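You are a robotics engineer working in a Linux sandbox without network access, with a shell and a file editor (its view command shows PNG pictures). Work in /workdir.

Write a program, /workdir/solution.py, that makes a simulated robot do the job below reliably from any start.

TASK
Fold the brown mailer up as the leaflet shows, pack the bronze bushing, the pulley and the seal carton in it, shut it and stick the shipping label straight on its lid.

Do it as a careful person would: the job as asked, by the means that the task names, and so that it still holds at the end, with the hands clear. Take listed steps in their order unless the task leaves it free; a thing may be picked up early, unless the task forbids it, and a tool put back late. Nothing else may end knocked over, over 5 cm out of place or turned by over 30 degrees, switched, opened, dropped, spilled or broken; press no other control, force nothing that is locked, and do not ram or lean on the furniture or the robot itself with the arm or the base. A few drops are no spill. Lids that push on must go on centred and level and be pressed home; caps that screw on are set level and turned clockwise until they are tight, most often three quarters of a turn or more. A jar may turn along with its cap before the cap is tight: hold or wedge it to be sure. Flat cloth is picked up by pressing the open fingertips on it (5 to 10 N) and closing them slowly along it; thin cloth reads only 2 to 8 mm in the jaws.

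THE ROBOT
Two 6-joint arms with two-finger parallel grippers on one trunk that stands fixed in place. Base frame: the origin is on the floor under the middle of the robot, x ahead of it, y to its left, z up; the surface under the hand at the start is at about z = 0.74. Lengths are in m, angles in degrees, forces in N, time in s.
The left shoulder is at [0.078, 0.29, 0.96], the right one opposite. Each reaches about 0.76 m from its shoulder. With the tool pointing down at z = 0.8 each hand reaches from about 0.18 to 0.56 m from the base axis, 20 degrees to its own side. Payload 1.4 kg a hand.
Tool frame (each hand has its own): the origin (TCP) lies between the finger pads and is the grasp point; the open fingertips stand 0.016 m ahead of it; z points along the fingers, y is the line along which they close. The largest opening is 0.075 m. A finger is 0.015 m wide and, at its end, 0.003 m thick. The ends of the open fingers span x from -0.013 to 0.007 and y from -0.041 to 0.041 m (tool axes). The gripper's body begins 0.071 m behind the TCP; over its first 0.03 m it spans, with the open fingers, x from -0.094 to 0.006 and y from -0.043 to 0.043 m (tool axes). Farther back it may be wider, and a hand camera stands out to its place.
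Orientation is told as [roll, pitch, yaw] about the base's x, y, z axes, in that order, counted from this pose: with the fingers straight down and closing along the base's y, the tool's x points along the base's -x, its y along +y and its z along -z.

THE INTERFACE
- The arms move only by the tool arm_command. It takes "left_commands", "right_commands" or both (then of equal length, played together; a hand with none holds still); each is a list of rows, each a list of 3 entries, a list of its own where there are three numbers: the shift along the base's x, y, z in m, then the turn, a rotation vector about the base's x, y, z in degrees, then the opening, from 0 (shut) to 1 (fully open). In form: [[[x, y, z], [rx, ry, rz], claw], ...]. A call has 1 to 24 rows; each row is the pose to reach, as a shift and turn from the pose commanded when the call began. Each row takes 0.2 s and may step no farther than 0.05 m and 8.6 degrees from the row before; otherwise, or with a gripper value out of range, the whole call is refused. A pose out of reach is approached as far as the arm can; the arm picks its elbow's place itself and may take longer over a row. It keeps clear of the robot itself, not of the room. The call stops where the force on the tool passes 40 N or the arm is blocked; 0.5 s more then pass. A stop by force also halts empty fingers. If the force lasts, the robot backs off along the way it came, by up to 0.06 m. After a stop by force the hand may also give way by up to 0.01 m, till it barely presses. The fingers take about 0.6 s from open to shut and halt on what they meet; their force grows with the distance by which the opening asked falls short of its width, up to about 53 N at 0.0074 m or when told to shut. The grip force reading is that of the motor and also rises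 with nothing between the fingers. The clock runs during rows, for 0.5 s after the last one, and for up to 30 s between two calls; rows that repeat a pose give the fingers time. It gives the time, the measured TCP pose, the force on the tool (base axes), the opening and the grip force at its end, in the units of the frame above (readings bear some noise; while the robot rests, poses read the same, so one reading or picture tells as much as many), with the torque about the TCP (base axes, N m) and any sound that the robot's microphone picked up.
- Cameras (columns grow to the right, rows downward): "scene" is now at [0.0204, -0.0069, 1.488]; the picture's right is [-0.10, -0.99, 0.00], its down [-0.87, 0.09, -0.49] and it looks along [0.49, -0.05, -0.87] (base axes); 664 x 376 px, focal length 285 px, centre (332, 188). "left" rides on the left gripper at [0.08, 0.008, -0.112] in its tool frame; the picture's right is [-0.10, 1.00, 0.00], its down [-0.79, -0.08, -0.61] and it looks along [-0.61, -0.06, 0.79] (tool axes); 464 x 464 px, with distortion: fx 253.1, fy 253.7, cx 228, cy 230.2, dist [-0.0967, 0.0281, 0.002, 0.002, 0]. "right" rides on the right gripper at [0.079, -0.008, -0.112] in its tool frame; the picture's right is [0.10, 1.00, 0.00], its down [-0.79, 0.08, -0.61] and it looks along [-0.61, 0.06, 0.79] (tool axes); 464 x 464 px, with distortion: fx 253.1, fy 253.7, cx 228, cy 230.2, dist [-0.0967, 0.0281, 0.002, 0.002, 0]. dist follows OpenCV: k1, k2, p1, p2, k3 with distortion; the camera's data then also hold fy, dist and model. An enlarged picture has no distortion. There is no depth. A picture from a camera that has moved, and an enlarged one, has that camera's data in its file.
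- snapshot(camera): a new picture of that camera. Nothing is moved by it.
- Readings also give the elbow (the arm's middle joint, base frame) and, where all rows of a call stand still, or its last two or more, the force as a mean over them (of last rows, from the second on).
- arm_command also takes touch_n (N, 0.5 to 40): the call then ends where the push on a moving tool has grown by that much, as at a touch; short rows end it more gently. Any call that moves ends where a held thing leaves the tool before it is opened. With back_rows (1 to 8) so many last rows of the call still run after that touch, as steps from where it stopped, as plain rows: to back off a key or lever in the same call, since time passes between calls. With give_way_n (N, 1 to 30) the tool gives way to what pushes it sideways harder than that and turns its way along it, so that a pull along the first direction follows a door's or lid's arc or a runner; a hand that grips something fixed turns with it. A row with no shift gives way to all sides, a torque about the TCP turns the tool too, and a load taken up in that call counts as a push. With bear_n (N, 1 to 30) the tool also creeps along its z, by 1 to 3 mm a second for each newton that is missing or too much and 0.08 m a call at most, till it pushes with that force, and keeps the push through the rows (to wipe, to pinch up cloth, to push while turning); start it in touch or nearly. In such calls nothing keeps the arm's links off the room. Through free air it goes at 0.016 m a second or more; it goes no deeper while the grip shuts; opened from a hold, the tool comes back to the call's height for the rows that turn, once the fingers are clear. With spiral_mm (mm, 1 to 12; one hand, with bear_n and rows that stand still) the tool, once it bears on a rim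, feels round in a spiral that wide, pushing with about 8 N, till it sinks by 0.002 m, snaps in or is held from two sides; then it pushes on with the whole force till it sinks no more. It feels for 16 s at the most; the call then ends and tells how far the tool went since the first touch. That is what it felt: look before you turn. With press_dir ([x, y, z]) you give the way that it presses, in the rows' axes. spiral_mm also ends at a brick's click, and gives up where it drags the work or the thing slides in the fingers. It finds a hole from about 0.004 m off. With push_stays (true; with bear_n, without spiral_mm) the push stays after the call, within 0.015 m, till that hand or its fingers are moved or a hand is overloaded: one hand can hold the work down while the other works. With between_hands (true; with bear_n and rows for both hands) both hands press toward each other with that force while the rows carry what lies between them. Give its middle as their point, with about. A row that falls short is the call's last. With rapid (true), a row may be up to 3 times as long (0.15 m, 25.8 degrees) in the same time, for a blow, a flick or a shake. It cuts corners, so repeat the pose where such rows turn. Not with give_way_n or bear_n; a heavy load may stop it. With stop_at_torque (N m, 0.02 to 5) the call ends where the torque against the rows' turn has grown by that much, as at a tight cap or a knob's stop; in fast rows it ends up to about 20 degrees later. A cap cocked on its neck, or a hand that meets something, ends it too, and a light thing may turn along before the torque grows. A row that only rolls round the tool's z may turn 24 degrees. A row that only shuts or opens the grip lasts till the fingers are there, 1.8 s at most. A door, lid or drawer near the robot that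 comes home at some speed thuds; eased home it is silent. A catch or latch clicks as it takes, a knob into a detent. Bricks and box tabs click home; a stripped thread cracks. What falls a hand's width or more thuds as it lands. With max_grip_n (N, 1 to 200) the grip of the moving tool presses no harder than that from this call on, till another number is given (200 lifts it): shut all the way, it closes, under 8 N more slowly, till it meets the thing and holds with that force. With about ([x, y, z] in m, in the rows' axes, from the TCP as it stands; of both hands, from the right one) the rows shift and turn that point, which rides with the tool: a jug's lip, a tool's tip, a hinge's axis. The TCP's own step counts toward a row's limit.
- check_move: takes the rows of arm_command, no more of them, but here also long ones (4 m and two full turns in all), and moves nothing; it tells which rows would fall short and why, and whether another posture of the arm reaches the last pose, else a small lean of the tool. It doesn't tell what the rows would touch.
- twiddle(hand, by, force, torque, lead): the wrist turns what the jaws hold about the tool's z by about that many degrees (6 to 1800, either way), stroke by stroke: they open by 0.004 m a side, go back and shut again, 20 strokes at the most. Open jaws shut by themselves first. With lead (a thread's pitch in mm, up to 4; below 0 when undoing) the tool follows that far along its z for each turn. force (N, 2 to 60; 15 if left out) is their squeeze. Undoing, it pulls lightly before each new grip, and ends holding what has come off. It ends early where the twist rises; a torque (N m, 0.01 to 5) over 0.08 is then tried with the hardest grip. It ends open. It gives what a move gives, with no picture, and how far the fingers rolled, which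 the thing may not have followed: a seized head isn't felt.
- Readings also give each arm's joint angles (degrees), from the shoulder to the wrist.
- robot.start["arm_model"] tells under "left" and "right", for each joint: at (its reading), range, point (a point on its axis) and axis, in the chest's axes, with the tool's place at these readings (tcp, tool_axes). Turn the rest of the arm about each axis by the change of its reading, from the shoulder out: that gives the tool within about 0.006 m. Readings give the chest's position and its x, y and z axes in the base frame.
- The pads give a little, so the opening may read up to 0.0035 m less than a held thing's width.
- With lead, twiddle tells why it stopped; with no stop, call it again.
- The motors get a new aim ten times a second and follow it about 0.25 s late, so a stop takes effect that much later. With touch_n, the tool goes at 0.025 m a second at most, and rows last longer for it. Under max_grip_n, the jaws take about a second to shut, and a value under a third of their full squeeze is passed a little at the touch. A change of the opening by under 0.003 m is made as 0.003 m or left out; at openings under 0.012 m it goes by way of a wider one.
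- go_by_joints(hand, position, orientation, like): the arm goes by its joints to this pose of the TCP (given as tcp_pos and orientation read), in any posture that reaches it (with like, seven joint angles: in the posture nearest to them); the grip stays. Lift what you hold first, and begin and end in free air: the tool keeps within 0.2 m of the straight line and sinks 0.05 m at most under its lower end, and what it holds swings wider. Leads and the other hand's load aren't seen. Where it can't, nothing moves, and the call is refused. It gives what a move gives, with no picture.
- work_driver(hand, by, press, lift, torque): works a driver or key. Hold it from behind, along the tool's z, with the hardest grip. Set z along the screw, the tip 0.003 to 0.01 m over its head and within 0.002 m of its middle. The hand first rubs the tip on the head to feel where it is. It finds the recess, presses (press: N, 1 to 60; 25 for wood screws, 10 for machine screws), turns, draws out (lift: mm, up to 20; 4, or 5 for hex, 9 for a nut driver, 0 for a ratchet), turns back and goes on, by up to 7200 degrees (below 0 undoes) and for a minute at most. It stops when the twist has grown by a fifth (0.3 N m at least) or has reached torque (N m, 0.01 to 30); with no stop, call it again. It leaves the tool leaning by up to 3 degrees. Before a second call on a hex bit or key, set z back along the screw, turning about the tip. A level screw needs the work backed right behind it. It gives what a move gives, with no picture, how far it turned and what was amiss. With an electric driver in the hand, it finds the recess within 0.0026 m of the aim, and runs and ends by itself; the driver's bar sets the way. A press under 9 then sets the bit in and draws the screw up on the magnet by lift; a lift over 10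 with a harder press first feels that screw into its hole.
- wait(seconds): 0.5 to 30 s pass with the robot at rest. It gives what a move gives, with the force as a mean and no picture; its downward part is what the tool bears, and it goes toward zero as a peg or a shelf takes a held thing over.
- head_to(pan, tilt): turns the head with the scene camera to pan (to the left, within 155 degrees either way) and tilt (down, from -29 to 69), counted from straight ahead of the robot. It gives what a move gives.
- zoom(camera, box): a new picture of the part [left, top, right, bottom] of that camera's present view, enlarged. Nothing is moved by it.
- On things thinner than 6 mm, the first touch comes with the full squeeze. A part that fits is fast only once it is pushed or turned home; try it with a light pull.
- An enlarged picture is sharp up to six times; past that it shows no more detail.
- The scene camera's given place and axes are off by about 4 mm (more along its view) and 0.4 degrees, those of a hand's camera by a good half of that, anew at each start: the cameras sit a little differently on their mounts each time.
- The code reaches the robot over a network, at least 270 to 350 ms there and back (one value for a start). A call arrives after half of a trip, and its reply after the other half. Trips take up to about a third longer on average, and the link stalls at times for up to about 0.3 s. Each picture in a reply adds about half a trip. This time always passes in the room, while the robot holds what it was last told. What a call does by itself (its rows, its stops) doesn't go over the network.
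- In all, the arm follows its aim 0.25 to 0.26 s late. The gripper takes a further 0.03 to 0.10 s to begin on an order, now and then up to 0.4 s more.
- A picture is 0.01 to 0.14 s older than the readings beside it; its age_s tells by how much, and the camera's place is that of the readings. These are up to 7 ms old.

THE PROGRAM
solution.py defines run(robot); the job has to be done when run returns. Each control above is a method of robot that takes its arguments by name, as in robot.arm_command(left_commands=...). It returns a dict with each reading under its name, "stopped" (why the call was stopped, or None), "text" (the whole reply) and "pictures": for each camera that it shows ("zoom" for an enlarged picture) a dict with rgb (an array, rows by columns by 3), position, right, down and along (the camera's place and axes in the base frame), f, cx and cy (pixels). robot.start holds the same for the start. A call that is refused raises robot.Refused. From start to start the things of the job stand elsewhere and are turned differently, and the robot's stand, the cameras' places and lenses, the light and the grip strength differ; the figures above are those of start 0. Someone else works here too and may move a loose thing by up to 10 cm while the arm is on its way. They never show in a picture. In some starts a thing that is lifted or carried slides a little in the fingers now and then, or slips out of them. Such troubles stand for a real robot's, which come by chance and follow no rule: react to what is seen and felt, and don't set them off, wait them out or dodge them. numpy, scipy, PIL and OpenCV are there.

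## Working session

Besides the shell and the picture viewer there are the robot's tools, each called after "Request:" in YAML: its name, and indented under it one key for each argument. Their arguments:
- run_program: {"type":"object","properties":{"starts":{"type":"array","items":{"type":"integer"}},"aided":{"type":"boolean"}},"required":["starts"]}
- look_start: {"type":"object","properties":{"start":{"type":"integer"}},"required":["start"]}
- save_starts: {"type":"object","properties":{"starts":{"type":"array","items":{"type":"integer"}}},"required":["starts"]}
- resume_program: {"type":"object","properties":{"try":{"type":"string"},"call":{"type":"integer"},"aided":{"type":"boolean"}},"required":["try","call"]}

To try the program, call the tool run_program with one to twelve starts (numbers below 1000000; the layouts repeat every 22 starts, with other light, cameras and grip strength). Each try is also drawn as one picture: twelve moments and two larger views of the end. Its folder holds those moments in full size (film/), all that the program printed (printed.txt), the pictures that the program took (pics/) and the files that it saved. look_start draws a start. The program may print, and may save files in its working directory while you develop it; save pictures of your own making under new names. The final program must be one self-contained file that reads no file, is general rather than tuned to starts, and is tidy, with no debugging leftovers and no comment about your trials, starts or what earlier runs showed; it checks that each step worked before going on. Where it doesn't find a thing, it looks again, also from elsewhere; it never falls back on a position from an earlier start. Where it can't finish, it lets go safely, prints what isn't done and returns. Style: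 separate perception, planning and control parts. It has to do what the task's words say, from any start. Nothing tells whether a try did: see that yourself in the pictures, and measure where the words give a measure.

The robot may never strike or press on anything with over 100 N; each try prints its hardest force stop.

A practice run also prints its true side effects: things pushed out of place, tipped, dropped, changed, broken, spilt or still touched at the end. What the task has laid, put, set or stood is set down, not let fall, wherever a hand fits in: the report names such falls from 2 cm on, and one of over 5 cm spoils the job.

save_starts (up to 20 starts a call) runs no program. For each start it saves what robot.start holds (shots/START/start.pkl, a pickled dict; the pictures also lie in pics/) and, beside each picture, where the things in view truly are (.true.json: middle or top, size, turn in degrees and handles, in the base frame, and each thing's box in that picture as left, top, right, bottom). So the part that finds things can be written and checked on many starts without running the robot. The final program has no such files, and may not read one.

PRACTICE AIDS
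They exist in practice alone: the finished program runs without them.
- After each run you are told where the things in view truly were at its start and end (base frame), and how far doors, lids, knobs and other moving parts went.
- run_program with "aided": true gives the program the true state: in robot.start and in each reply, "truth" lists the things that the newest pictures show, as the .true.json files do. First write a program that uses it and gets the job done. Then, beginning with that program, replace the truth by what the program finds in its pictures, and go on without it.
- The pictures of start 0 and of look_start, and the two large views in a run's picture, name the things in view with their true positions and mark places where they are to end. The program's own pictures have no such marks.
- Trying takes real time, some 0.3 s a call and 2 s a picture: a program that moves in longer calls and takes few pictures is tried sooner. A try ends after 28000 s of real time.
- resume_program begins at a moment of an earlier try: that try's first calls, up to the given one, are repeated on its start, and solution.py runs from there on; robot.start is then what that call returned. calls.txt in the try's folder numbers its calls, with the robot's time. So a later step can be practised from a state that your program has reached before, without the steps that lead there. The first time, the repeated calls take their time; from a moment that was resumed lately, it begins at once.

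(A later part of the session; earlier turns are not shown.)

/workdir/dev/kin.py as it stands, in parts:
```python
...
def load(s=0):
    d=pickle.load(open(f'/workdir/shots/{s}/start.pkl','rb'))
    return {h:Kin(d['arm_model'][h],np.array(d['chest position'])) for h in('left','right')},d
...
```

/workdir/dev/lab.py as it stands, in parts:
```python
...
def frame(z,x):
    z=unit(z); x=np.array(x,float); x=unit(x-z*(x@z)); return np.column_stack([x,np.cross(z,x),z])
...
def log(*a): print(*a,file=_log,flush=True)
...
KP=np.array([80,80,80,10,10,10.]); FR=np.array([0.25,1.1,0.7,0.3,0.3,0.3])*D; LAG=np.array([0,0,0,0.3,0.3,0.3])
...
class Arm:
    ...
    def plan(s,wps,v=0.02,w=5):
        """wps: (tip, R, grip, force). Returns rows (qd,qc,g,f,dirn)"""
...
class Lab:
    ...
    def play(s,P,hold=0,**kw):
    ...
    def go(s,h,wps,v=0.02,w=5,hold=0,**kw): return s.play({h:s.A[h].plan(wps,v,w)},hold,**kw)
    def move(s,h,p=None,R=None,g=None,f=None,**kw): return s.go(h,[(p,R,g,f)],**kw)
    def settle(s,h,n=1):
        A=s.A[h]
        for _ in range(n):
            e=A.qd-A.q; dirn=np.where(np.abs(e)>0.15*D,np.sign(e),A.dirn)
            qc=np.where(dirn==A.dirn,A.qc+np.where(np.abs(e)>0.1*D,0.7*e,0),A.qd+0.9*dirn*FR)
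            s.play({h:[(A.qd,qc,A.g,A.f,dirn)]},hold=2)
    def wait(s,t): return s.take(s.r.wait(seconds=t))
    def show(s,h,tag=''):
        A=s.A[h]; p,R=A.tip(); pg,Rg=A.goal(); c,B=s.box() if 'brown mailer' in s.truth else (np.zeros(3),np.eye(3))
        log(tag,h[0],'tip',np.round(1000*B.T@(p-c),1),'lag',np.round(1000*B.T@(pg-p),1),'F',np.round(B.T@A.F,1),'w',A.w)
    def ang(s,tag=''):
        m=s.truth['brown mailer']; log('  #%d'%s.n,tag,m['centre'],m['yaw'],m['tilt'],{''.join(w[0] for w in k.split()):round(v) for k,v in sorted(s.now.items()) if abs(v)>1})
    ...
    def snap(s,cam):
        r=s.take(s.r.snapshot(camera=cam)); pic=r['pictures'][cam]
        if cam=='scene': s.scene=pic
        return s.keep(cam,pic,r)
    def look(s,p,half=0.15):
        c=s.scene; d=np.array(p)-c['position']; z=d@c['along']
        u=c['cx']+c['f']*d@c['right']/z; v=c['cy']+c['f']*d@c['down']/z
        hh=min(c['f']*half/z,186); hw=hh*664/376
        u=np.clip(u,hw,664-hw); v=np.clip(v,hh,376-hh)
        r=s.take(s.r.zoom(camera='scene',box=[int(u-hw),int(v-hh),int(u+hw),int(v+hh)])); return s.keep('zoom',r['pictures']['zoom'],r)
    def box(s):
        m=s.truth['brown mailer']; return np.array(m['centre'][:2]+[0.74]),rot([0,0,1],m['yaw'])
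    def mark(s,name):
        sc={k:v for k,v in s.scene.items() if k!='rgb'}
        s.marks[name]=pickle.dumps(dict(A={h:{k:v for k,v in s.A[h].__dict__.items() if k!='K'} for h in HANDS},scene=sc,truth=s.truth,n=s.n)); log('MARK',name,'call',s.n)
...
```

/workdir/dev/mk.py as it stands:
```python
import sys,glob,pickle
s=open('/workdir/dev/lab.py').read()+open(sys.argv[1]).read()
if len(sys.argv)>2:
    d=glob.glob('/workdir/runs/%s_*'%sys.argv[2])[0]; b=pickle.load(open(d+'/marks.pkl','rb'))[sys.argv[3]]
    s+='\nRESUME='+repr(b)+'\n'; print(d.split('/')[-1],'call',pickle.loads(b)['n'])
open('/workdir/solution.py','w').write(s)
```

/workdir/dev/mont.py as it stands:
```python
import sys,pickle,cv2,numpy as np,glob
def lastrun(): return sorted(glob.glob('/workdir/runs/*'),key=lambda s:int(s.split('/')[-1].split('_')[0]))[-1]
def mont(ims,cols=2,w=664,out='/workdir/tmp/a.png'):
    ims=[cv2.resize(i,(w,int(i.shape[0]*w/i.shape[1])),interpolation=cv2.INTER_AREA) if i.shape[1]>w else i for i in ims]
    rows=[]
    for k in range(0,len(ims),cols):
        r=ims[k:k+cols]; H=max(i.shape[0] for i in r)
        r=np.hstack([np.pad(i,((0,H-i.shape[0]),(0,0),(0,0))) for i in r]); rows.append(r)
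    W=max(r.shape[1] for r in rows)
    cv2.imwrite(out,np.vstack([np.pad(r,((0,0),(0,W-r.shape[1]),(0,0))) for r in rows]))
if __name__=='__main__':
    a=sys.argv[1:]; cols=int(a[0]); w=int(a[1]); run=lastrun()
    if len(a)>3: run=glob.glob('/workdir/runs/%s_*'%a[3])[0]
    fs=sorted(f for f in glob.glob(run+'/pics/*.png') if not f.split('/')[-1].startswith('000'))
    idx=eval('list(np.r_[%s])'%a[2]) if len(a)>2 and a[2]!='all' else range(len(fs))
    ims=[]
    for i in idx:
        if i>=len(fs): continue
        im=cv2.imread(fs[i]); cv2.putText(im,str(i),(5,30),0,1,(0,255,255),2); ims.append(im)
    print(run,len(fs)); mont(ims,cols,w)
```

```bash
cd /workdir; sed 's/  */ /g' runs/008_start8/log.txt | cut -c1-200; python3 dev/cal.py 008 | sed 's/  */ /g' | tail -5; python3 - <<'E'
import pickle
o=pickle.load(open('/workdir/tmp/cal_008.pkl','rb')); pickle.dump(o[:20],open('/workdir/tmp/cal_x.pkl','wb'))
E
python3 dev/cal2.py x
```

```text
left [ 0.1 -0.4 -0.4 -0.3 -0.5 -0.3] [ 4.6 -2. 4.4] [ 2.8 -1.3 3.4] [ 2.8 -1.3 3.4]
left [-0.1 0.3 -0.4 0.4 0.7 0.6] [ 1.1 2.5 -0.2] [-0.5 2.7 -1.4] [-0.3 2.6 -0.6]
left [-0.1 -0.2 0.1 -0.3 -0.3 0.2] [ 1.3 -0.8 1.3] [ 1.2 -0.8 0. ] [ 1.2 -0.8 0. ]
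left [ 0.4 -0.3 -0.2 0.6 -0. -0.3] [-2.1 -1.3 2.3] [1.2 0.3 0.8] [1.2 0.3 0.8]
left [ 0.1 -0. -0.1 -0. -0.5 -0.2] [ 0.1 -2.8 1.3] [ 0.2 -1.8 1.1] [-0.2 -1.3 0.5]
left [-0.2 0.3 -0.2 0.6 0.6 0.6] [ 0.6 3.7 -0.5] [0.7 0. 1.8] [ 1. -0.3 1.8]
left [ 0.1 -0.2 0.1 0. -0.3 0.4] [-1.5 -1.1 1.1] [-0.1 -0.7 0.7] [-0.5 -0.4 0.3]
left [ 0.1 0. -0.4 0.5 -0.6 -0.4] [ 0.1 -2.2 2.1] [ 1.9 -1.3 1. ] [ 1.7 -1.3 0.4]
left [ 0.1 0.2 -0.1 -0. 0.5 0.3] [ 0.5 0.3 -1.5] [ 0.3 -0.3 -0.5] [ 0. -0.1 -0.1]
left [ 0.1 -0.4 -0.2 -0.1 0.5 0.4] [ 2.4 -0.8 2.8] [ 1.2 -1.1 3.1] [ 1.2 -1.1 3.1]
right [-0.1 -0.2 -0.3 -0.5 -0.6 -0.1] [2.9 2.9 4.4] [0.7 1.1 1.3] [0.7 1.1 1.3]
right [-0. 0.1 -0.3 -0.2 0.3 -0.1] [2.5 0.7 1.3] [1.2 0.3 0. ] [ 0.6 -0.4 -0.6]
right [-0.1 -0.4 -0.3 0. -0.4 0.2] [2.3 2.3 4.2] [ 0.9 -0.6 -1. ] [ 0.1 -1.1 -2. ]
right [-0. 0.5 -0.7 0.4 0.3 0.2] [ 0.9 -0.8 -1. ] [ 1. -0.7 -0.2] [ 0.6 -1. -0.6]
right [ 0. -0.9 0.3 -0.6 -0.2 -0.4] [1.9 3.1 7.6] [-0.3 0.7 2. ] [-0.3 0.7 2. ]
right [-0.1 -0.2 -0.5 0.3 -0.2 0.2] [1.5 1.6 3.6] [2.8 2.5 3. ] [2.3 2.2 2.6]
right [-0.1 0.4 -0.5 -0.2 0.1 -0.3] [ 2.6 1.7 -0.2] [ 1.1 -1.5 0.5] [ 0.8 -2. 0. ]
right [-0. 0.1 -0.2 0.3 0.4 0.4] [ 0.9 -1.3 -0.1] [ 0.6 -1.2 -0.1] [-0.1 -0.8 0.2]
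right [-0.1 -0.1 -0.6 0.3 -0.3 -0.1] [2.8 1.7 3.6] [ 0.4 -0. 1.2] [-0.1 -0.3 0.7]
right [ 0.2 0.9 -1.4 0.9 -0.6 -0.3] [-1.5 2.5 -0.9] [-0.6 -0.3 -0.3] [-0.9 -0.7 -0.9]
[0, 0, 0] [0.13 0.19 1.71] [ 295.7 -160.2 740. ] [-0.03 0.45 0.27 -0.05 0.08 -0.01] [-0. 0.8 0.3 -0.2 0.4 0. ]
[0, 0, -5] [1.31 0.69 9.05] [ 295.6 -160.6 739.7] [ 0.04 2.54 1.68 -0.08 0.2 -0.05] [-0. 1.8 0.6 -1.3 0.9 0. ]
[0, 0, -10] [ 0.82 0.55 13.08] [ 295.5 -160.5 739.1] [-0.04 3.46 1.95 -0.36 0.29 -0. ] [-0.1 2.6 1.1 -2.3 1.3 0. ]
[0, 0, -20] [ 0.64 0.36 22.7 ] [ 295.7 -160.6 738.6] [-0.06 5.83 2.98 -0.84 0.51 0.05] [-0.1 4.3 2. -4.5 2.3 -0.1]
[4, 0, -20] [-4.43 -0.53 22.44] [ 297.3 -160.9 738.7] [-0.47 4.77 0.82 -2.01 0.74 0.01] [-0.3 3.8 0.9 -9.6 4.2 -0.1]
[8, 0, -20] [-7.99 -0.76 22.39] [ 298.5 -161.1 738.5] [-0.9 4.05 -0.64 -2.83 1.01 0.01] [ -0.6 3.2 -0.2 -14.7 5.9 -0.2]
[-4, 0, -20] [ 3.2 0.23 21.75] [ 290.5 -161.6 738. ] [ 0.39 6.03 3.8 -0.27 0.2 0. ] [0.1 4.8 2.8 0.3 0.7 0. ]
[-8, 0, -20] [ 6.79 0.96 22.63] [ 288.5 -161.6 738.4] [ 0.73 7.05 5.5 0.6 0.08 -0.04] [ 0.5 5.4 4. 5.2 -0.9 0.1]
[0, 4, -20] [-1.48 -3.22 21.85] [ 294.6 -158.5 738.6] [ 0.51 4.97 1.42 -1.58 0.01 0.18] [ 0.5 4. 1.5 -7.2 -0.8 0.9]
[0, 8, -20] [ 0.65 -6.51 22.31] [ 294.8 -157.1 739.1] [ 1.58 5.11 1.6 -1.56 -0.6 0.32] [ 1.1 3.8 1. -9.7 -4.4 1.9]
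[0, -4, -20] [ 0.57 5.13 22.12] [ 295.4 -162.9 738.2] [-1.09 6.12 3.8 -0.31 1.2 -0.25] [-0.5 4.5 2.6 -2.1 6. -0.9]
[0, -8, -20] [ 0.48 7.05 21.78] [ 292.8 -165. 737.7] [-1.54 6.22 4.12 -0.07 1.61 -0.33] [-1.2 4.8 2.8 0.3 9.5 -1.8]
[0, 0, -20] [ 0.55 0.1 22.08] [ 295.1 -160.7 738.5] [ 0.03 5.67 2.84 -0.84 0.46 0.02] [-0.1 4.2 2.1 -4.7 2.4 0. ]
[0, 0, -5] [ 0.15 -0.31 8.38] [ 296. -159.9 739.7] [ 0.05 2.09 0.98 -0.39 0.15 0.06] [-0.1 1.7 0.8 -1.4 0.9 0. ]
kp [array([82.1035, 0.0387]), array([78.8913, -0.2794]), array([81.0147, -0.033 ]), array([10.1627, -0.1028]), array([9.2015, 0.0974]), array([10.727 , -0.0052])]
right [ 26. 30. 123. 27. 90. 26.] rot [-0.26 -1.25 1.92] tool [ 0.28 -1.25 -1.91] dp [ 1.05 -2.8 -0.14] 101 0.06
right [ 26. 30. 123. 26. 90. 27.] rot [-0.1 -0.73 2.22] tool [ 0.1 -0.75 -2.21] dp [-1.55 -2.11 0.91] 108 0.22
right [ 27. 30. 124. 28. 90. 26.] rot [ 0.14 -2.36 1.51] tool [-0.08 -2.37 -1.49] dp [ 7.62 -1.61 1.49] 105 0.11
right [ 27. 30. 123. 27. 89. 27.] rot [-0.7 -1.32 1.88] tool [ 0.72 -1.31 -1.88] dp [ 2.04 -5.68 -0.07] 106 0.11
right [ 26. 30. 124. 27. 90. 26.] rot [ 0.57 -1.58 1.9 ] tool [-0.53 -1.61 -1.88] dp [3.4 1.18 1.87] 106 0.07
left j [ 1.43 -2.34  3.33 -4.03  0.98 -1.51] res deg [0.31 0.45 0.25] mm [2.03 2.52 2.22]
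left jc [ 1.17 -1.33  2.6  -3.94  0.62 -1.65 -2.14 -0.79  0.86  0.5  -1.42 -1.37] res deg [0.22 0.35 0.2 ] mm [1.29 1.98 1.47]
left jcg [ 1.17 -2.75  1.29 -3.9   0.56 -1.63 -1.95 -0.62  0.81  0.44 -1.26 -0.9   0.37  1.07 -0.11  2.93] res deg [0.3  0.26 0.18] mm [0.92 1.75 0.49]
left jcgb [ 0.42 -1.08 -0.18 -3.08  0.64 -2.27 -1.25 -0.33  0.95  0.23 -1.08 -0.41  0.21  0.54  1.02  1.7   0.13 -2.79 -0.22] res deg [0.13 0.13 0.18] mm [0.55 0.41 0.43]
right j [ 0.17 -0.3   0.73 -0.77  1.03 -2.03] res deg [0.19 0.16 0.16] mm [1.13 0.72 1.1 ]
right jc [ 0.11 -0.28  0.71 -0.79  0.96 -1.92  0.28 -0.05 -0.59  0.12  0.11 -0.04] res deg [0.19 0.18 0.15] mm [1.19 0.64 0.98]
right jcg [ 0.14 -0.5  -0.21 -0.94  0.91 -1.91  0.57 -0.1  -0.55  0.14 -0.03  0.18  0.05  0.57  1.37 -0.32] res deg [0.15 0.17 0.15] mm [1.15 0.64 0.94]
right jcgb [-0.46 -0.93  0.12 -1.21  0.93 -2.34 -0.07 -0.23 -0.68 -0.02 -0.09 -0.24  0.06  0.98  0.39  0.04  0.37 -0.27  1.65] res deg [0.13 0.1  0.16] mm [0.56 0.59 0.89]
```

```bash
cd /workdir
cat > dev/e4.py <<'E'
def exp(L):
    L.A['left'].off=np.array([1.43,-2.34,3.33,-4.03,0.98,-1.51])*D; L.A['right'].off=np.array([0.17,-0.3,0.73,-0.77,1.03,-2.03])*D
    c,B=L.box(); W=lambda x,y,z:c+B@[x/1e3,y/1e3,z/1e3]; V=lambda *v:B@np.array(v,float)
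    Rr=frame(V(-0.4,0.2,-1),V(0,-1,0))
    a=22*D; Rl=frame(V(np.sin(a),0,-np.cos(a)),V(0,-1,0))
    L.play({'right':L.A['right'].plan([(W(20,-10,60),Rr,0,None)]),'left':L.A['left'].plan([(W(-240,-25,60),Rl,0,None)])})
    L.go('right',[(W(20,-10,8),None,0,None),(W(20,-10,2),None,0,[0,0,-15])],hold=2); L.show('right')
    L.move('left',W(-238,-25,8),hold=2); L.settle('left'); L.move('left',W(-238,-25,0),f=[0,0,-2],hold=2); L.show('left'); L.look(W(-130,0,20),0.1); L.mark('a')
    L.move('left',W(-225,-25,0),f=V(5,0,-1),v=0.004,hold=2); L.show('left'); L.ang(); L.snap('left')
    for x,z,f in((-225,5,5),(-225,15,4),(-220,30,2)):
        L.move('left',W(x,-25,z),f=V(f,0,0),v=0.004,hold=1); L.show('left'); L.look(W(-130,0,20),0.1); L.ang()
    L.mark('b')
    for x,z in((-190,30),(-150,30),(-120,35),(-100,40),(-140,40)):
        L.move('left',W(x,-25,z),v=0.008,hold=1); L.show('left'); L.look(W(-130,0,20),0.1); L.ang()
    L.mark('c')
E
python3 dev/mk.py dev/e4.py; cat > dev/out.sh <<'E'
#!/bin/bash
d=$(ls -d /workdir/runs/* | sort -t/ -k4 -n | tail -1); sed 's/  */ /g' $d/log.txt | cut -c1-${W:-260}; [ -n "$1" ] && python3 /workdir/dev/mont.py "$@"; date
E
chmod +x dev/out.sh
```

```text
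(no output)
```

Request:
run_program:
  starts: [8]
  aided: true

```text
start 8: the program ran to its end; ended at 31 s after 24 calls; force stops 0; side effects: mp box is still touched; picture: runs/009_start8/film.png
truly, at the start (base frame, m): brown mailer middle [0.4, 0.042, 0.741], turned -87.0 degrees; bronze bushing middle [0.482, 0.263, 0.749], turned 91.0 degrees; brown mailer inside top [0.404, 0.042, 0.743], turned -87.0 degrees; pulley middle [0.33, 0.369, 0.748], turned -67.0 degrees; seal carton middle [0.436, 0.342, 0.748], turned 1.0 degrees; shipping label middle [0.414, -0.281, 0.815], turned -88.0 degrees; brown mailer left inner wall middle [0.388, 0.235, 0.741], turned to -0.0 degrees (shut 90.0, open 0.0); brown mailer left wall top middle [0.39, 0.201, 0.741], turned to -0.0 degrees (shut 90.0, open 0.0); brown mailer left front ear middle [0.312, 0.149, 0.741], turned to -0.0 degrees (shut 90.0, open 0.0); brown mailer left outer wall middle [0.392, 0.166, 0.741], turned to -0.0 degrees (shut 90.0, open 0.0); brown mailer right front ear middle [0.325, -0.076, 0.741], turned to -0.0 degrees (shut 90.0, open 0.0); brown mailer front wall middle [0.317, 0.037, 0.741], turned to 0.0 degrees (shut 90.0, open 0.0); brown mailer right outer wall middle [0.407, -0.083, 0.741], turned to -0.0 degrees (shut 90.0, open 0.0); brown mailer left back ear middle [0.475, 0.159, 0.741], turned to 0.0 degrees (shut 90.0, open 0.0); brown mailer right wall top middle [0.409, -0.118, 0.741], turned to -0.0 degrees (shut 90.0, open 0.0); brown mailer right inner wall middle [0.411, -0.152, 0.741], turned to -0.0 degrees (shut 90.0, open 0.0)
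truly, at the end (base frame, m): brown mailer middle [0.4, 0.042, 0.741], turned -87.0 degrees; bronze bushing middle [0.482, 0.263, 0.749], turned 91.0 degrees; brown mailer inside top [0.404, 0.042, 0.743], turned -87.0 degrees; pulley middle [0.33, 0.369, 0.748], turned -67.0 degrees; seal carton middle [0.436, 0.342, 0.748], turned 1.0 degrees; brown mailer left wall top middle [0.39, 0.201, 0.742], turned to -0.0 degrees (shut 90.0, open 0.0); brown mailer left outer wall middle [0.393, 0.166, 0.742], turned to 0.0 degrees (shut 90.0, open 0.0); brown mailer front wall middle [0.317, 0.037, 0.741], turned to 0.0 degrees (shut 90.0, open 0.0); brown mailer left inner wall middle [0.388, 0.235, 0.742], turned to 0.0 degrees (shut 90.0, open 0.0); brown mailer left front ear middle [0.312, 0.149, 0.742], turned to 0.0 degrees (shut 90.0, open 0.0); brown mailer right outer wall middle [0.407, -0.083, 0.741], turned to 0.0 degrees (shut 90.0, open 0.0); brown mailer right front ear middle [0.325, -0.076, 0.741], turned to 0.0 degrees (shut 90.0, open 0.0); brown mailer back wall middle [0.483, 0.047, 0.741], turned to -0.0 degrees (shut 90.0, open 0.0); brown mailer left back ear middle [0.475, 0.159, 0.742], turned to -0.0 degrees (shut 90.0, open 0.0); brown mailer right wall top middle [0.409, -0.118, 0.742], turned to -0.0 degrees (shut 90.0, open 0.0); brown mailer right back ear middle [0.488, -0.066, 0.741], turned to 0.0 degrees (shut 90.0, open 0.0)
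truly, parts that move: brown mailer left inner wall turns from 90 (shut) to 0 (open) degrees: -0 at the start, -0 to -0 on the way, 0 at the end; brown mailer left wall top turns from 90 (shut) to 0 (open) degrees: -0 at the start, -0 to -0 on the way, -0 at the end; brown mailer left front ear turns from 90 (shut) to 0 (open) degrees: -0 at the start, -0 to -0 on the way, 0 at the end; brown mailer left outer wall turns from 90 (shut) to 0 (open) degrees: -0 at the start, -0 to -0 on the way, 0 at the end; brown mailer right front ear turns from 90 (shut) to 0 (open) degrees: -0 at the start, -0 to -0 on the way, 0 at the end; brown mailer front wall turns from 90 (shut) to 0 (open) degrees: 0 at the start, 0 to 0 on the way, 0 at the end; brown mailer right outer wall turns from 90 (shut) to 0 (open) degrees: -0 at the start, -0 to -0 on the way, 0 at the end; brown mailer left back ear turns from 90 (shut) to 0 (open) degrees: 0 at the start, 0 to 0 on the way, -0 at the end
```

```bash
cd /workdir && dev/out.sh 3 440 0:9
```

```text
 r tip [ 27.4 -20.6 1. ] lag [-7.4 10.6 1. ] F [ 1. -2. 20.3] w 0.0
 l tip [-239. -28.9 1.6] lag [ 1. 3.9 -1.6] F [-1.7 -1.8 7.5] w 0.0
MARK a call 6
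 l tip [-215.7 -28.4 3.9] lag [-9.3 3.4 -3.9] F [-3.6 0.4 2.3] w 0.0
 #7 [0.4, 0.042, 0.741] -87.0 0 {}
 l tip [-206.6 -29.5 7.6] lag [-18.4 4.5 -2.6] F [-1.3 2.2 -1.9] w 0.0
 #10 [0.4, 0.042, 0.741] -87.0 0 {}
 l tip [-206.3 -27.1 19.6] lag [-18.7 2.1 -4.6] F [-0.1 -0.3 -2.1] w 0.0
 #12 [0.4, 0.042, 0.741] -87.0 0 {}
 l tip [-208.2 -25.1 32.5] lag [-11.8 0.1 -2.5] F [-0.3 0.3 -0.9] w 0.0
 #14 [0.4, 0.042, 0.741] -87.0 0 {}
MARK b call 14
 l tip [-186.6 -28.1 30.9] lag [-3.4 3.1 -0.9] F [-0.8 2.4 -2. ] w 0.0
 #16 [0.4, 0.042, 0.741] -87.0 0 {}
 l tip [-149.1 -30.2 30.3] lag [-0.9 5.2 -0.3] F [-1.8 -1.5 -0.2] w 0.0
 #18 [0.4, 0.042, 0.741] -87.0 0 {}
 l tip [-120.9 -27.7 35.8] lag [ 0.9 2.7 -0.8] F [-0.8 -0.8 -1. ] w 0.0
 #20 [0.4, 0.042, 0.741] -87.0 0 {}
 l tip [-100.6 -27.9 40.6] lag [ 0.6 2.9 -0.6] F [-1.2 -1. -1.5] w 0.0
 #22 [0.4, 0.042, 0.741] -87.0 0 {}
 l tip [-138.8 -26.3 38.1] lag [-1.2 1.3 1.9] F [ 0.1 2.4 -1.2] w 0.0
 #24 [0.4, 0.042, 0.741] -87.0 0 {}
MARK c call 24
/workdir/runs/009_start8 10
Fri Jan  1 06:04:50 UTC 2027
```

View /workdir/tmp/a.png

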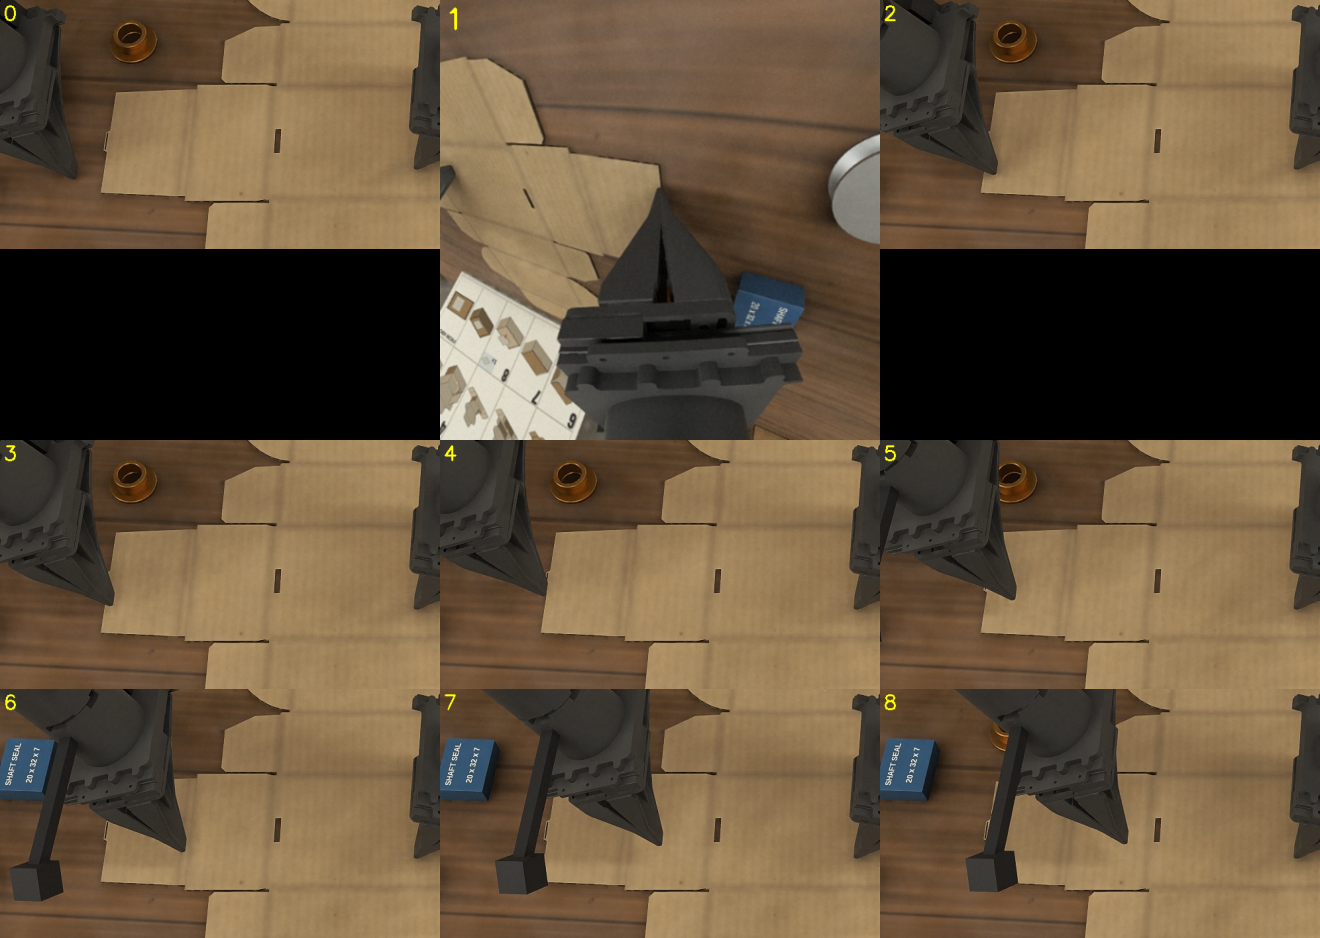

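```bash
cd /workdir && cat > dev/e4.py <<'E'
def exp(L):
    L.A['left'].off=np.array([1.43,-2.34,3.33,-4.03,0.98,-1.51])*D; L.A['right'].off=np.array([0.17,-0.3,0.73,-0.77,1.03,-2.03])*D
    c,B=L.box(); W=lambda x,y,z:c+B@[x/1e3,y/1e3,z/1e3]; V=lambda *v:B@np.array(v,float)
    Rr=frame(V(-0.4,0.2,-1),V(0,-1,0))
    L.go('right',[(W(40,-10,60),Rr,0,None),(W(40,-10,12),None,0,None)],hold=2)
    L.go('right',[(W(40,-10,-1),None,0,None),(W(40,-10,1),None,0,[0,0,-15])],v=0.005,hold=2); L.show('right'); L.mark('a')
    for a,g in((0,0),(10,0),(8,1),(20,1),(35,1),(50,1)):
        Rl=frame(V(np.sin(a*D),0,-np.cos(a*D)),V(0,-1,0)); o=-Rl[:,1]*0.0375*g; o[2]+=0.003*np.sin(a*D)
        log('== a',a,'g',g,'off',np.round(B.T@o*1000,1))
        L.move('left',W(-238,-25,40)+o,Rl,g)
        L.move('left',W(-238,-25,8)+o,hold=2); L.settle('left'); L.move('left',W(-238,-25,-1)+o,v=0.004,hold=2); L.show('left')
        L.move('left',W(-226,-25,-1)+o,f=V(4,0,-2),v=0.004,hold=2); L.show('left')
        L.move('left',W(-226,-25,12)+o,f=V(4,0,0),v=0.004,hold=1); L.show('left'); L.look(W(-190,0,20),0.06); L.ang()
        L.move('left',W(-240,-25,15)+o,hold=1); L.ang()
E
python3 dev/mk.py dev/e4.py
```

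```text
(no output)
```

Request:
run_program:
  starts: [8]
  aided: true

```text
start 8: the program ran to its end; ended at 79 s after 50 calls; force stops 0; side effects: mp box is still touched; picture: runs/010_start8/film.png
truly, at the start (base frame, m): brown mailer middle [0.4, 0.042, 0.741], turned -87.0 degrees; bronze bushing middle [0.482, 0.263, 0.749], turned 91.0 degrees; brown mailer inside top [0.404, 0.042, 0.743], turned -87.0 degrees; pulley middle [0.33, 0.369, 0.748], turned -67.0 degrees; seal carton middle [0.436, 0.342, 0.748], turned 1.0 degrees; shipping label middle [0.414, -0.281, 0.815], turned -88.0 degrees; brown mailer left inner wall middle [0.388, 0.235, 0.741], turned to -0.0 degrees (shut 90.0, open 0.0); brown mailer left wall top middle [0.39, 0.201, 0.741], turned to -0.0 degrees (shut 90.0, open 0.0); brown mailer left front ear middle [0.312, 0.149, 0.741], turned to -0.0 degrees (shut 90.0, open 0.0); brown mailer left outer wall middle [0.392, 0.166, 0.741], turned to -0.0 degrees (shut 90.0, open 0.0); brown mailer right front ear middle [0.325, -0.076, 0.741], turned to -0.0 degrees (shut 90.0, open 0.0); brown mailer front wall middle [0.317, 0.037, 0.741], turned to 0.0 degrees (shut 90.0, open 0.0); brown mailer right outer wall middle [0.407, -0.083, 0.741], turned to -0.0 degrees (shut 90.0, open 0.0); brown mailer left back ear middle [0.475, 0.159, 0.741], turned to 0.0 degrees (shut 90.0, open 0.0); brown mailer right wall top middle [0.409, -0.118, 0.741], turned to -0.0 degrees (shut 90.0, open 0.0); brown mailer right inner wall middle [0.411, -0.152, 0.741], turned to -0.0 degrees (shut 90.0, open 0.0)
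truly, at the end (base frame, m): brown mailer middle [0.4, 0.041, 0.741], turned -87.0 degrees; bronze bushing middle [0.482, 0.263, 0.749], turned 91.0 degrees; brown mailer inside top [0.404, 0.042, 0.743], turned -87.0 degrees; pulley middle [0.33, 0.369, 0.748], turned -67.0 degrees; seal carton middle [0.436, 0.342, 0.748], turned 1.0 degrees; shipping label middle [0.414, -0.281, 0.815], turned -88.0 degrees; brown mailer left inner wall middle [0.388, 0.235, 0.743], turned to 1.2 degrees (shut 90.0, open 0.0); brown mailer right outer wall middle [0.407, -0.083, 0.742], turned to 0.0 degrees (shut 90.0, open 0.0); brown mailer front wall middle [0.317, 0.036, 0.742], turned to 0.0 degrees (shut 90.0, open 0.0); brown mailer left wall top middle [0.39, 0.201, 0.742], turned to 1.1 degrees (shut 90.0, open 0.0); brown mailer right front ear middle [0.325, -0.076, 0.742], turned to 0.0 degrees (shut 90.0, open 0.0); brown mailer back wall middle [0.483, 0.046, 0.741], turned to -0.0 degrees (shut 90.0, open 0.0); brown mailer right wall top middle [0.409, -0.118, 0.742], turned to -0.0 degrees (shut 90.0, open 0.0); brown mailer right back ear middle [0.488, -0.066, 0.742], turned to 0.0 degrees (shut 90.0, open 0.0); brown mailer left outer wall middle [0.392, 0.166, 0.742], turned to 0.0 degrees (shut 90.0, open 0.0); brown mailer left front ear middle [0.312, 0.149, 0.742], turned to 0.0 degrees (shut 90.0, open 0.0)
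truly, parts that move: brown mailer left inner wall turns from 90 (shut) to 0 (open) degrees: -0 at the start, -0 to 1.7 on the way, 1.2 at the end; brown mailer left wall top turns from 90 (shut) to 0 (open) degrees: -0 at the start, -0 to 2 on the way, 1.1 at the end; brown mailer left front ear turns from 90 (shut) to 0 (open) degrees: -0 at the start, -0 to -0 on the way, 0 at the end; brown mailer left outer wall turns from 90 (shut) to 0 (open) degrees: -0 at the start, -0 to 3.9 on the way, 0 at the end; brown mailer right front ear turns from 90 (shut) to 0 (open) degrees: -0 at the start, -0 to -0 on the way, 0 at the end; brown mailer front wall turns from 90 (shut) to 0 (open) degrees: 0 at the start, 0 to 0 on the way, 0 at the end; brown mailer right outer wall turns from 90 (shut) to 0 (open) degrees: -0 at the start, -0 to -0 on the way, 0 at the end; brown mailer left back ear turns from 90 (shut) to 0 (open) degrees: 0 at the start, 0 to 0 on the way, -0 at the end
```

```bash
cd /workdir && dev/out.sh 3 440 0:9
```

```text
 r tip [ 42.1 -13.6 1.6] lag [-2.1 3.6 -0.6] F [-0.4 -0.6 15.2] w 0.0
MARK a call 2
== a 0 g 0 off [0. 0. 0.]
 l tip [-239.4 -24.9 0.7] lag [ 1.4 -0.1 -1.7] F [1.1 0.8 4.1] w 0.0
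 l tip [-225.2 -24.6 0.9] lag [-0.8 -0.4 -1.9] F [-4.9 -2.5 5.3] w 0.0
 l tip [-219.5 -24. 10.7] lag [-6.5 -1. 1.3] F [-3. -1. -2.2] w 0.0
 #9 [0.4, 0.042, 0.741] -87.0 0 {'liw': 2, 'low': 3, 'lwt': 2}
 #10 [0.4, 0.042, 0.741] -87.0 0 {'liw': 1, 'lwt': 1}
== a 10 g 0 off [0. 0. 0.5]
 l tip [-239. -22.9 1.6] lag [ 1. -2.2 -2.1] F [0.3 0.4 1.5] w 0.0
 l tip [-229.5 -23.4 1.1] lag [ 3.5 -1.6 -1.6] F [-4.1 -1.5 3.8] w 0.0
 l tip [-219. -23.8 11.9] lag [-8. -1.1 0.6] F [-2.2 -0.1 -2. ] w 0.0
 #17 [0.4, 0.041, 0.741] -87.0 0 {'liw': 2, 'low': 4, 'lwt': 2}
 #18 [0.4, 0.041, 0.741] -87.0 0 {'liw': 1, 'lwt': 1}
== a 8 g 1 off [37.1 0. 5.6]
 l tip [-201.7 -25.9 6.6] lag [-0.2 1. -1.9] F [0.5 0.1 5.9] w 0.075
 l tip [-194. -25.9 5.7] lag [ 4.1 1. -1.1] F [-5.2 -3.2 5. ] w 0.075
 l tip [-181.4 -25.9 16.8] lag [-8.5 0.9 0.8] F [-2.6 -0.7 -2.4] w 0.075
 #25 [0.4, 0.041, 0.741] -87.0 0 {'liw': 1, 'low': 4, 'lwt': 2}
 #26 [0.4, 0.041, 0.741] -87.0 0 {'liw': 1, 'lwt': 1}
== a 20 g 1 off [35.2 0. 13.9]
 l tip [-204.5 -23.6 14.5] lag [ 0.8 -1.4 -1.6] F [0. 0.2 2.8] w 0.075
 l tip [-201. -24.2 13.7] lag [ 9.3 -0.7 -0.8] F [-8.3 0.1 8.9] w 0.075
 l tip [-182.3 -26.9 25.4] lag [-9.4 1.9 0.5] F [-1. 0.1 -1.5] w 0.075
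 #33 [0.4, 0.041, 0.741] -87.0 0 {'liw': 1, 'low': 4, 'lwt': 2}
 #34 [0.4, 0.041, 0.741] -87.0 0 {'liw': 1, 'lwt': 1}
== a 35 g 1 off [30.7 0. 23.2]
 l tip [-209.3 -27.7 24.1] lag [ 1. 2.7 -1.8] F [-0.4 -0.1 3.8] w 0.075
 l tip [-187. -27.9 26. ] lag [-9.3 2.9 -3.8] F [-0.6 1.3 0. ] w 0.075
 l tip [-186.1 -29.1 36.4] lag [-10.2 4.2 -1.2] F [-1.7 0.2 -2.1] w 0.075
 #41 [0.4, 0.041, 0.741] -87.0 0 {'liw': 2, 'low': 4, 'lwt': 2}
 #42 [0.4, 0.041, 0.741] -87.0 0 {'liw': 1, 'lwt': 1}
== a 50 g 1 off [24.1 0. 31. ]
 l tip [-214.8 -27.5 33.5] lag [-0.1 2.5 -3.5] F [ 1.2 -1.2 3.7] w 0.075
 l tip [-201.6 -24.7 34. ] lag [-1.3 -0.3 -4. ] F [-6. 1.6 3.3] w 0.075
 l tip [-192.2 -31. 45.9] lag [-10.7 6. -2.9] F [-1.1 1.5 -2. ] w 0.075
 #49 [0.4, 0.041, 0.741] -87.0 0 {'liw': 1, 'lwt': 1}
 #50 [0.4, 0.041, 0.741] -87.0 0 {'liw': 1, 'lwt': 1}
/workdir/runs/010_start8 6
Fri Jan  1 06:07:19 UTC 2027
```

View /workdir/tmp/a.png

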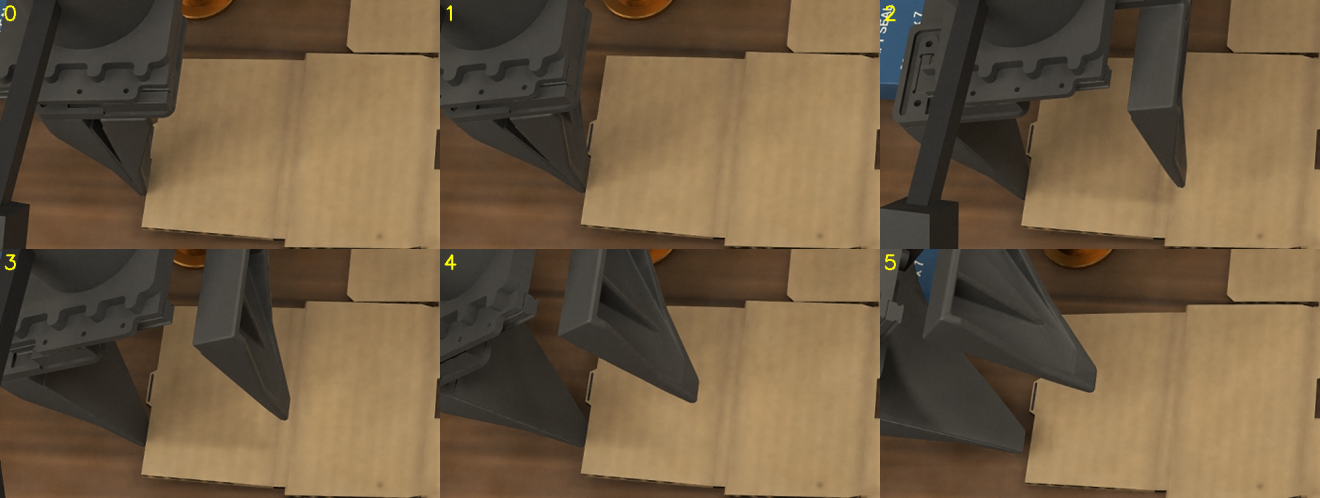

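```bash
cd /workdir && cat > dev/e4.py <<'E'
def exp(L):
    c,B=L.box(); W=lambda x,y,z:c+B@[x/1e3,y/1e3,z/1e3]; V=lambda *v:B@np.array(v,float)
    Rl=lambda a:frame(V(np.sin(a*D),0,-np.cos(a*D)),V(0,-1,0))
    L.move('left',W(-238,-25,40),Rl(5),0)
    L.move('left',W(-238,-25,8),hold=2); L.settle('left'); L.move('left',W(-238,-25,-1),v=0.004,hold=2); L.show('left')
    L.move('left',W(-226,-25,-1),f=V(4,0,-2),v=0.004,hold=2); L.show('left')
    for x,z,f,a in((-226,12,4,5),(-222,35,3,15),(-215,45,2,25),(-190,40,0,30),(-160,40,0,30),(-190,40,0,30),(-130,40,0,30),(-160,40,0,30),(-100,40,0,25),(-140,40,0,25),(-85,45,0,25),(-130,45,0,25),(-70,45,0,20),(-130,45,0,25)):
        L.move('left',W(x,-25,z),Rl(a),f=V(f,0,0),v=0.006,hold=2); L.show('left',x); L.look(W(-120,0,40),0.1); L.ang()
    L.wait(10); L.ang()
    L.mark('b')
E
python3 dev/mk.py dev/e4.py 010 a
```

```text
010_start8 call 2
```

Request:
resume_program:
  try: "010_start8"
  call: 2
  aided: true

```text
start 8: the program ran to its end; ended at 70 s after 34 calls; force stops 0; side effects: mp box is still touched; picture: runs/011_start8/film.png
truly, at the start (base frame, m): brown mailer middle [0.4, 0.042, 0.741], turned -87.0 degrees; bronze bushing middle [0.482, 0.263, 0.749], turned 91.0 degrees; brown mailer inside top [0.404, 0.042, 0.743], turned -87.0 degrees; pulley middle [0.33, 0.369, 0.748], turned -67.0 degrees; seal carton middle [0.436, 0.342, 0.748], turned 1.0 degrees; shipping label middle [0.414, -0.281, 0.815], turned -88.0 degrees; brown mailer left inner wall middle [0.388, 0.235, 0.741], turned to -0.0 degrees (shut 90.0, open 0.0); brown mailer left wall top middle [0.39, 0.201, 0.741], turned to -0.0 degrees (shut 90.0, open 0.0); brown mailer left front ear middle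 [0.312, 0.149, 0.741], turned to -0.0 degrees (shut 90.0, open 0.0); brown mailer left outer wall middle [0.392, 0.166, 0.741], turned to -0.0 degrees (shut 90.0, open 0.0); brown mailer right front ear middle [0.325, -0.076, 0.741], turned to -0.0 degrees (shut 90.0, open 0.0); brown mailer front wall middle [0.317, 0.037, 0.741], turned to 0.0 degrees (shut 90.0, open 0.0); brown mailer right outer wall middle [0.407, -0.083, 0.741], turned to -0.0 degrees (shut 90.0, open 0.0); brown mailer left back ear middle [0.475, 0.159, 0.741], turned to 0.0 degrees (shut 90.0, open 0.0); brown mailer right wall top middle [0.409, -0.118, 0.741], turned to -0.0 degrees (shut 90.0, open 0.0); brown mailer right inner wall middle [0.411, -0.152, 0.741], turned to -0.0 degrees (shut 90.0, open 0.0)
truly, at the end (base frame, m): brown mailer middle [0.4, 0.041, 0.741], turned -87.0 degrees; bronze bushing middle [0.482, 0.263, 0.749], turned 91.0 degrees; brown mailer inside top [0.404, 0.042, 0.743], turned -87.0 degrees; pulley middle [0.33, 0.369, 0.748], turned -67.0 degrees; seal carton middle [0.436, 0.342, 0.748], turned 1.0 degrees; shipping label middle [0.414, -0.281, 0.815], turned -88.0 degrees; brown mailer left wall top middle [0.39, 0.201, 0.742], turned to 1.0 degrees (shut 90.0, open 0.0); brown mailer left outer wall middle [0.392, 0.166, 0.742], turned to 0.0 degrees (shut 90.0, open 0.0); brown mailer left inner wall middle [0.388, 0.235, 0.743], turned to 1.1 degrees (shut 90.0, open 0.0); brown mailer right outer wall middle [0.407, -0.083, 0.742], turned to 0.0 degrees (shut 90.0, open 0.0); brown mailer front wall middle [0.317, 0.036, 0.742], turned to 0.0 degrees (shut 90.0, open 0.0); brown mailer left front ear middle [0.312, 0.149, 0.742], turned to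 0.0 degrees (shut 90.0, open 0.0); brown mailer right front ear middle [0.325, -0.076, 0.742], turned to 0.0 degrees (shut 90.0, open 0.0); brown mailer back wall middle [0.483, 0.046, 0.741], turned to -0.0 degrees (shut 90.0, open 0.0); brown mailer right wall top middle [0.409, -0.118, 0.742], turned to -0.0 degrees (shut 90.0, open 0.0); brown mailer right back ear middle [0.488, -0.066, 0.742], turned to 0.0 degrees (shut 90.0, open 0.0)
truly, parts that move: brown mailer left inner wall turns from 90 (shut) to 0 (open) degrees: -0 at the start, -0 to 1.5 on the way, 1.1 at the end; brown mailer left wall top turns from 90 (shut) to 0 (open) degrees: -0 at the start, -0 to 1.8 on the way, 1 at the end; brown mailer left front ear turns from 90 (shut) to 0 (open) degrees: -0 at the start, -0 to -0 on the way, 0 at the end; brown mailer left outer wall turns from 90 (shut) to 0 (open) degrees: -0 at the start, -0 to 3.2 on the way, 0 at the end; brown mailer right front ear turns from 90 (shut) to 0 (open) degrees: -0 at the start, -0 to -0 on the way, 0 at the end; brown mailer front wall turns from 90 (shut) to 0 (open) degrees: 0 at the start, 0 to 0 on the way, 0 at the end; brown mailer right outer wall turns from 90 (shut) to 0 (open) degrees: -0 at the start, -0 to -0 on the way, 0 at the end; brown mailer left back ear turns from 90 (shut) to 0 (open) degrees: 0 at the start, 0 to 0 on the way, 0 at the end
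```

```bash
cd /workdir && dev/out.sh 4 330 0:16
```

```text
 l tip [-238.6 -28.3 1. ] lag [ 0.6 3.2 -2. ] F [0.3 0.2 3.5] w 0.0
 l tip [-231.6 -28. 0.8] lag [ 5.6 3. -1.8] F [-6. -1.8 7.3] w 0.0
-226 l tip [-219.5 -25.7 11.6] lag [-7.5 0.8 0.4] F [-2.5 0.7 -2.7] w 0.0
 #9 [0.4, 0.041, 0.741] -87.0 0 {'liw': 2, 'low': 3, 'lwt': 2}
-222 l tip [-210.9 -24.5 36.6] lag [-12.1 -0.5 -1.6] F [ 0.8 1.1 -1.2] w 0.0
 #11 [0.4, 0.041, 0.741] -87.0 0 {'liw': 1, 'lwt': 1}
-215 l tip [-209.3 -24.3 45.8] lag [-6.7 -0.6 -0.8] F [ 1.2 -2.9 0.8] w 0.0
 #13 [0.4, 0.041, 0.741] -87.0 0 {'liw': 1, 'lwt': 1}
-190 l tip [-192.4 -27.9 38.9] lag [1.4 3. 1.1] F [-0.4 1. 1.3] w 0.0
 #15 [0.4, 0.041, 0.741] -87.0 0 {'liw': 1, 'lwt': 1}
-160 l tip [-162.2 -27.9 37.8] lag [1.2 3. 2.2] F [-1.9 2.5 -1.2] w 0.0
 #17 [0.4, 0.041, 0.741] -87.0 0 {'liw': 1}
-190 l tip [-192.2 -25.7 37.8] lag [1.2 0.7 2.2] F [ 0.7 -3.3 0.8] w 0.0
 #19 [0.4, 0.041, 0.741] -87.0 0 {'liw': 1}
-130 l tip [-131.9 -29.1 37.8] lag [0.9 4.2 2.2] F [-0.6 2.3 -0.8] w 0.0
 #21 [0.4, 0.041, 0.741] -87.0 0 {'liw': 1}
-160 l tip [-160.6 -27.7 37.8] lag [-0.4 2.7 2.2] F [ 0.4 1.8 -1.4] w 0.0
 #23 [0.4, 0.041, 0.741] -87.0 0 {'liw': 1}
-100 l tip [-100.9 -27.3 40.5] lag [-0.1 2.3 -0.5] F [ 0.2 -1.9 1. ] w 0.0
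 #25 [0.4, 0.041, 0.741] -87.0 0 {'liw': 1}
-140 l tip [-140.5 -25. 38. ] lag [-0.5 0. 2. ] F [ 0.6 3.2 -1.2] w 0.0
 #27 [0.4, 0.041, 0.741] -87.0 0 {'liw': 1}
-85 l tip [-86.8 -27.9 45. ] lag [ 0.8 3. -0. ] F [-0.5 -2.8 0.9] w 0.0
 #29 [0.4, 0.041, 0.741] -87.0 0 {'liw': 1}
-130 l tip [-130.7 -25.6 43.7] lag [-0.3 0.7 1.3] F [ 1.8 2.7 -1.4] w 0.0
 #31 [0.4, 0.041, 0.741] -87.0 0 {'liw': 1}
-70 l tip [-69.6 -25.8 44.3] lag [-1.4 0.8 0.7] F [-1.1 -2.5 0.6] w 0.0
 #33 [0.4, 0.041, 0.741] -87.0 0 {}
-130 l tip [-132.4 -26.7 42.9] lag [1.4 1.8 2.1] F [ 0.5 3.3 -1.2] w 0.0
 #35 [0.4, 0.041, 0.741] -87.0 0 {'liw': 1}
 #36 [0.4, 0.041, 0.741] -87.0 0 {'liw': 1}
MARK b call 36
/workdir/runs/011_start8 14
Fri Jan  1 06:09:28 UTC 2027
```

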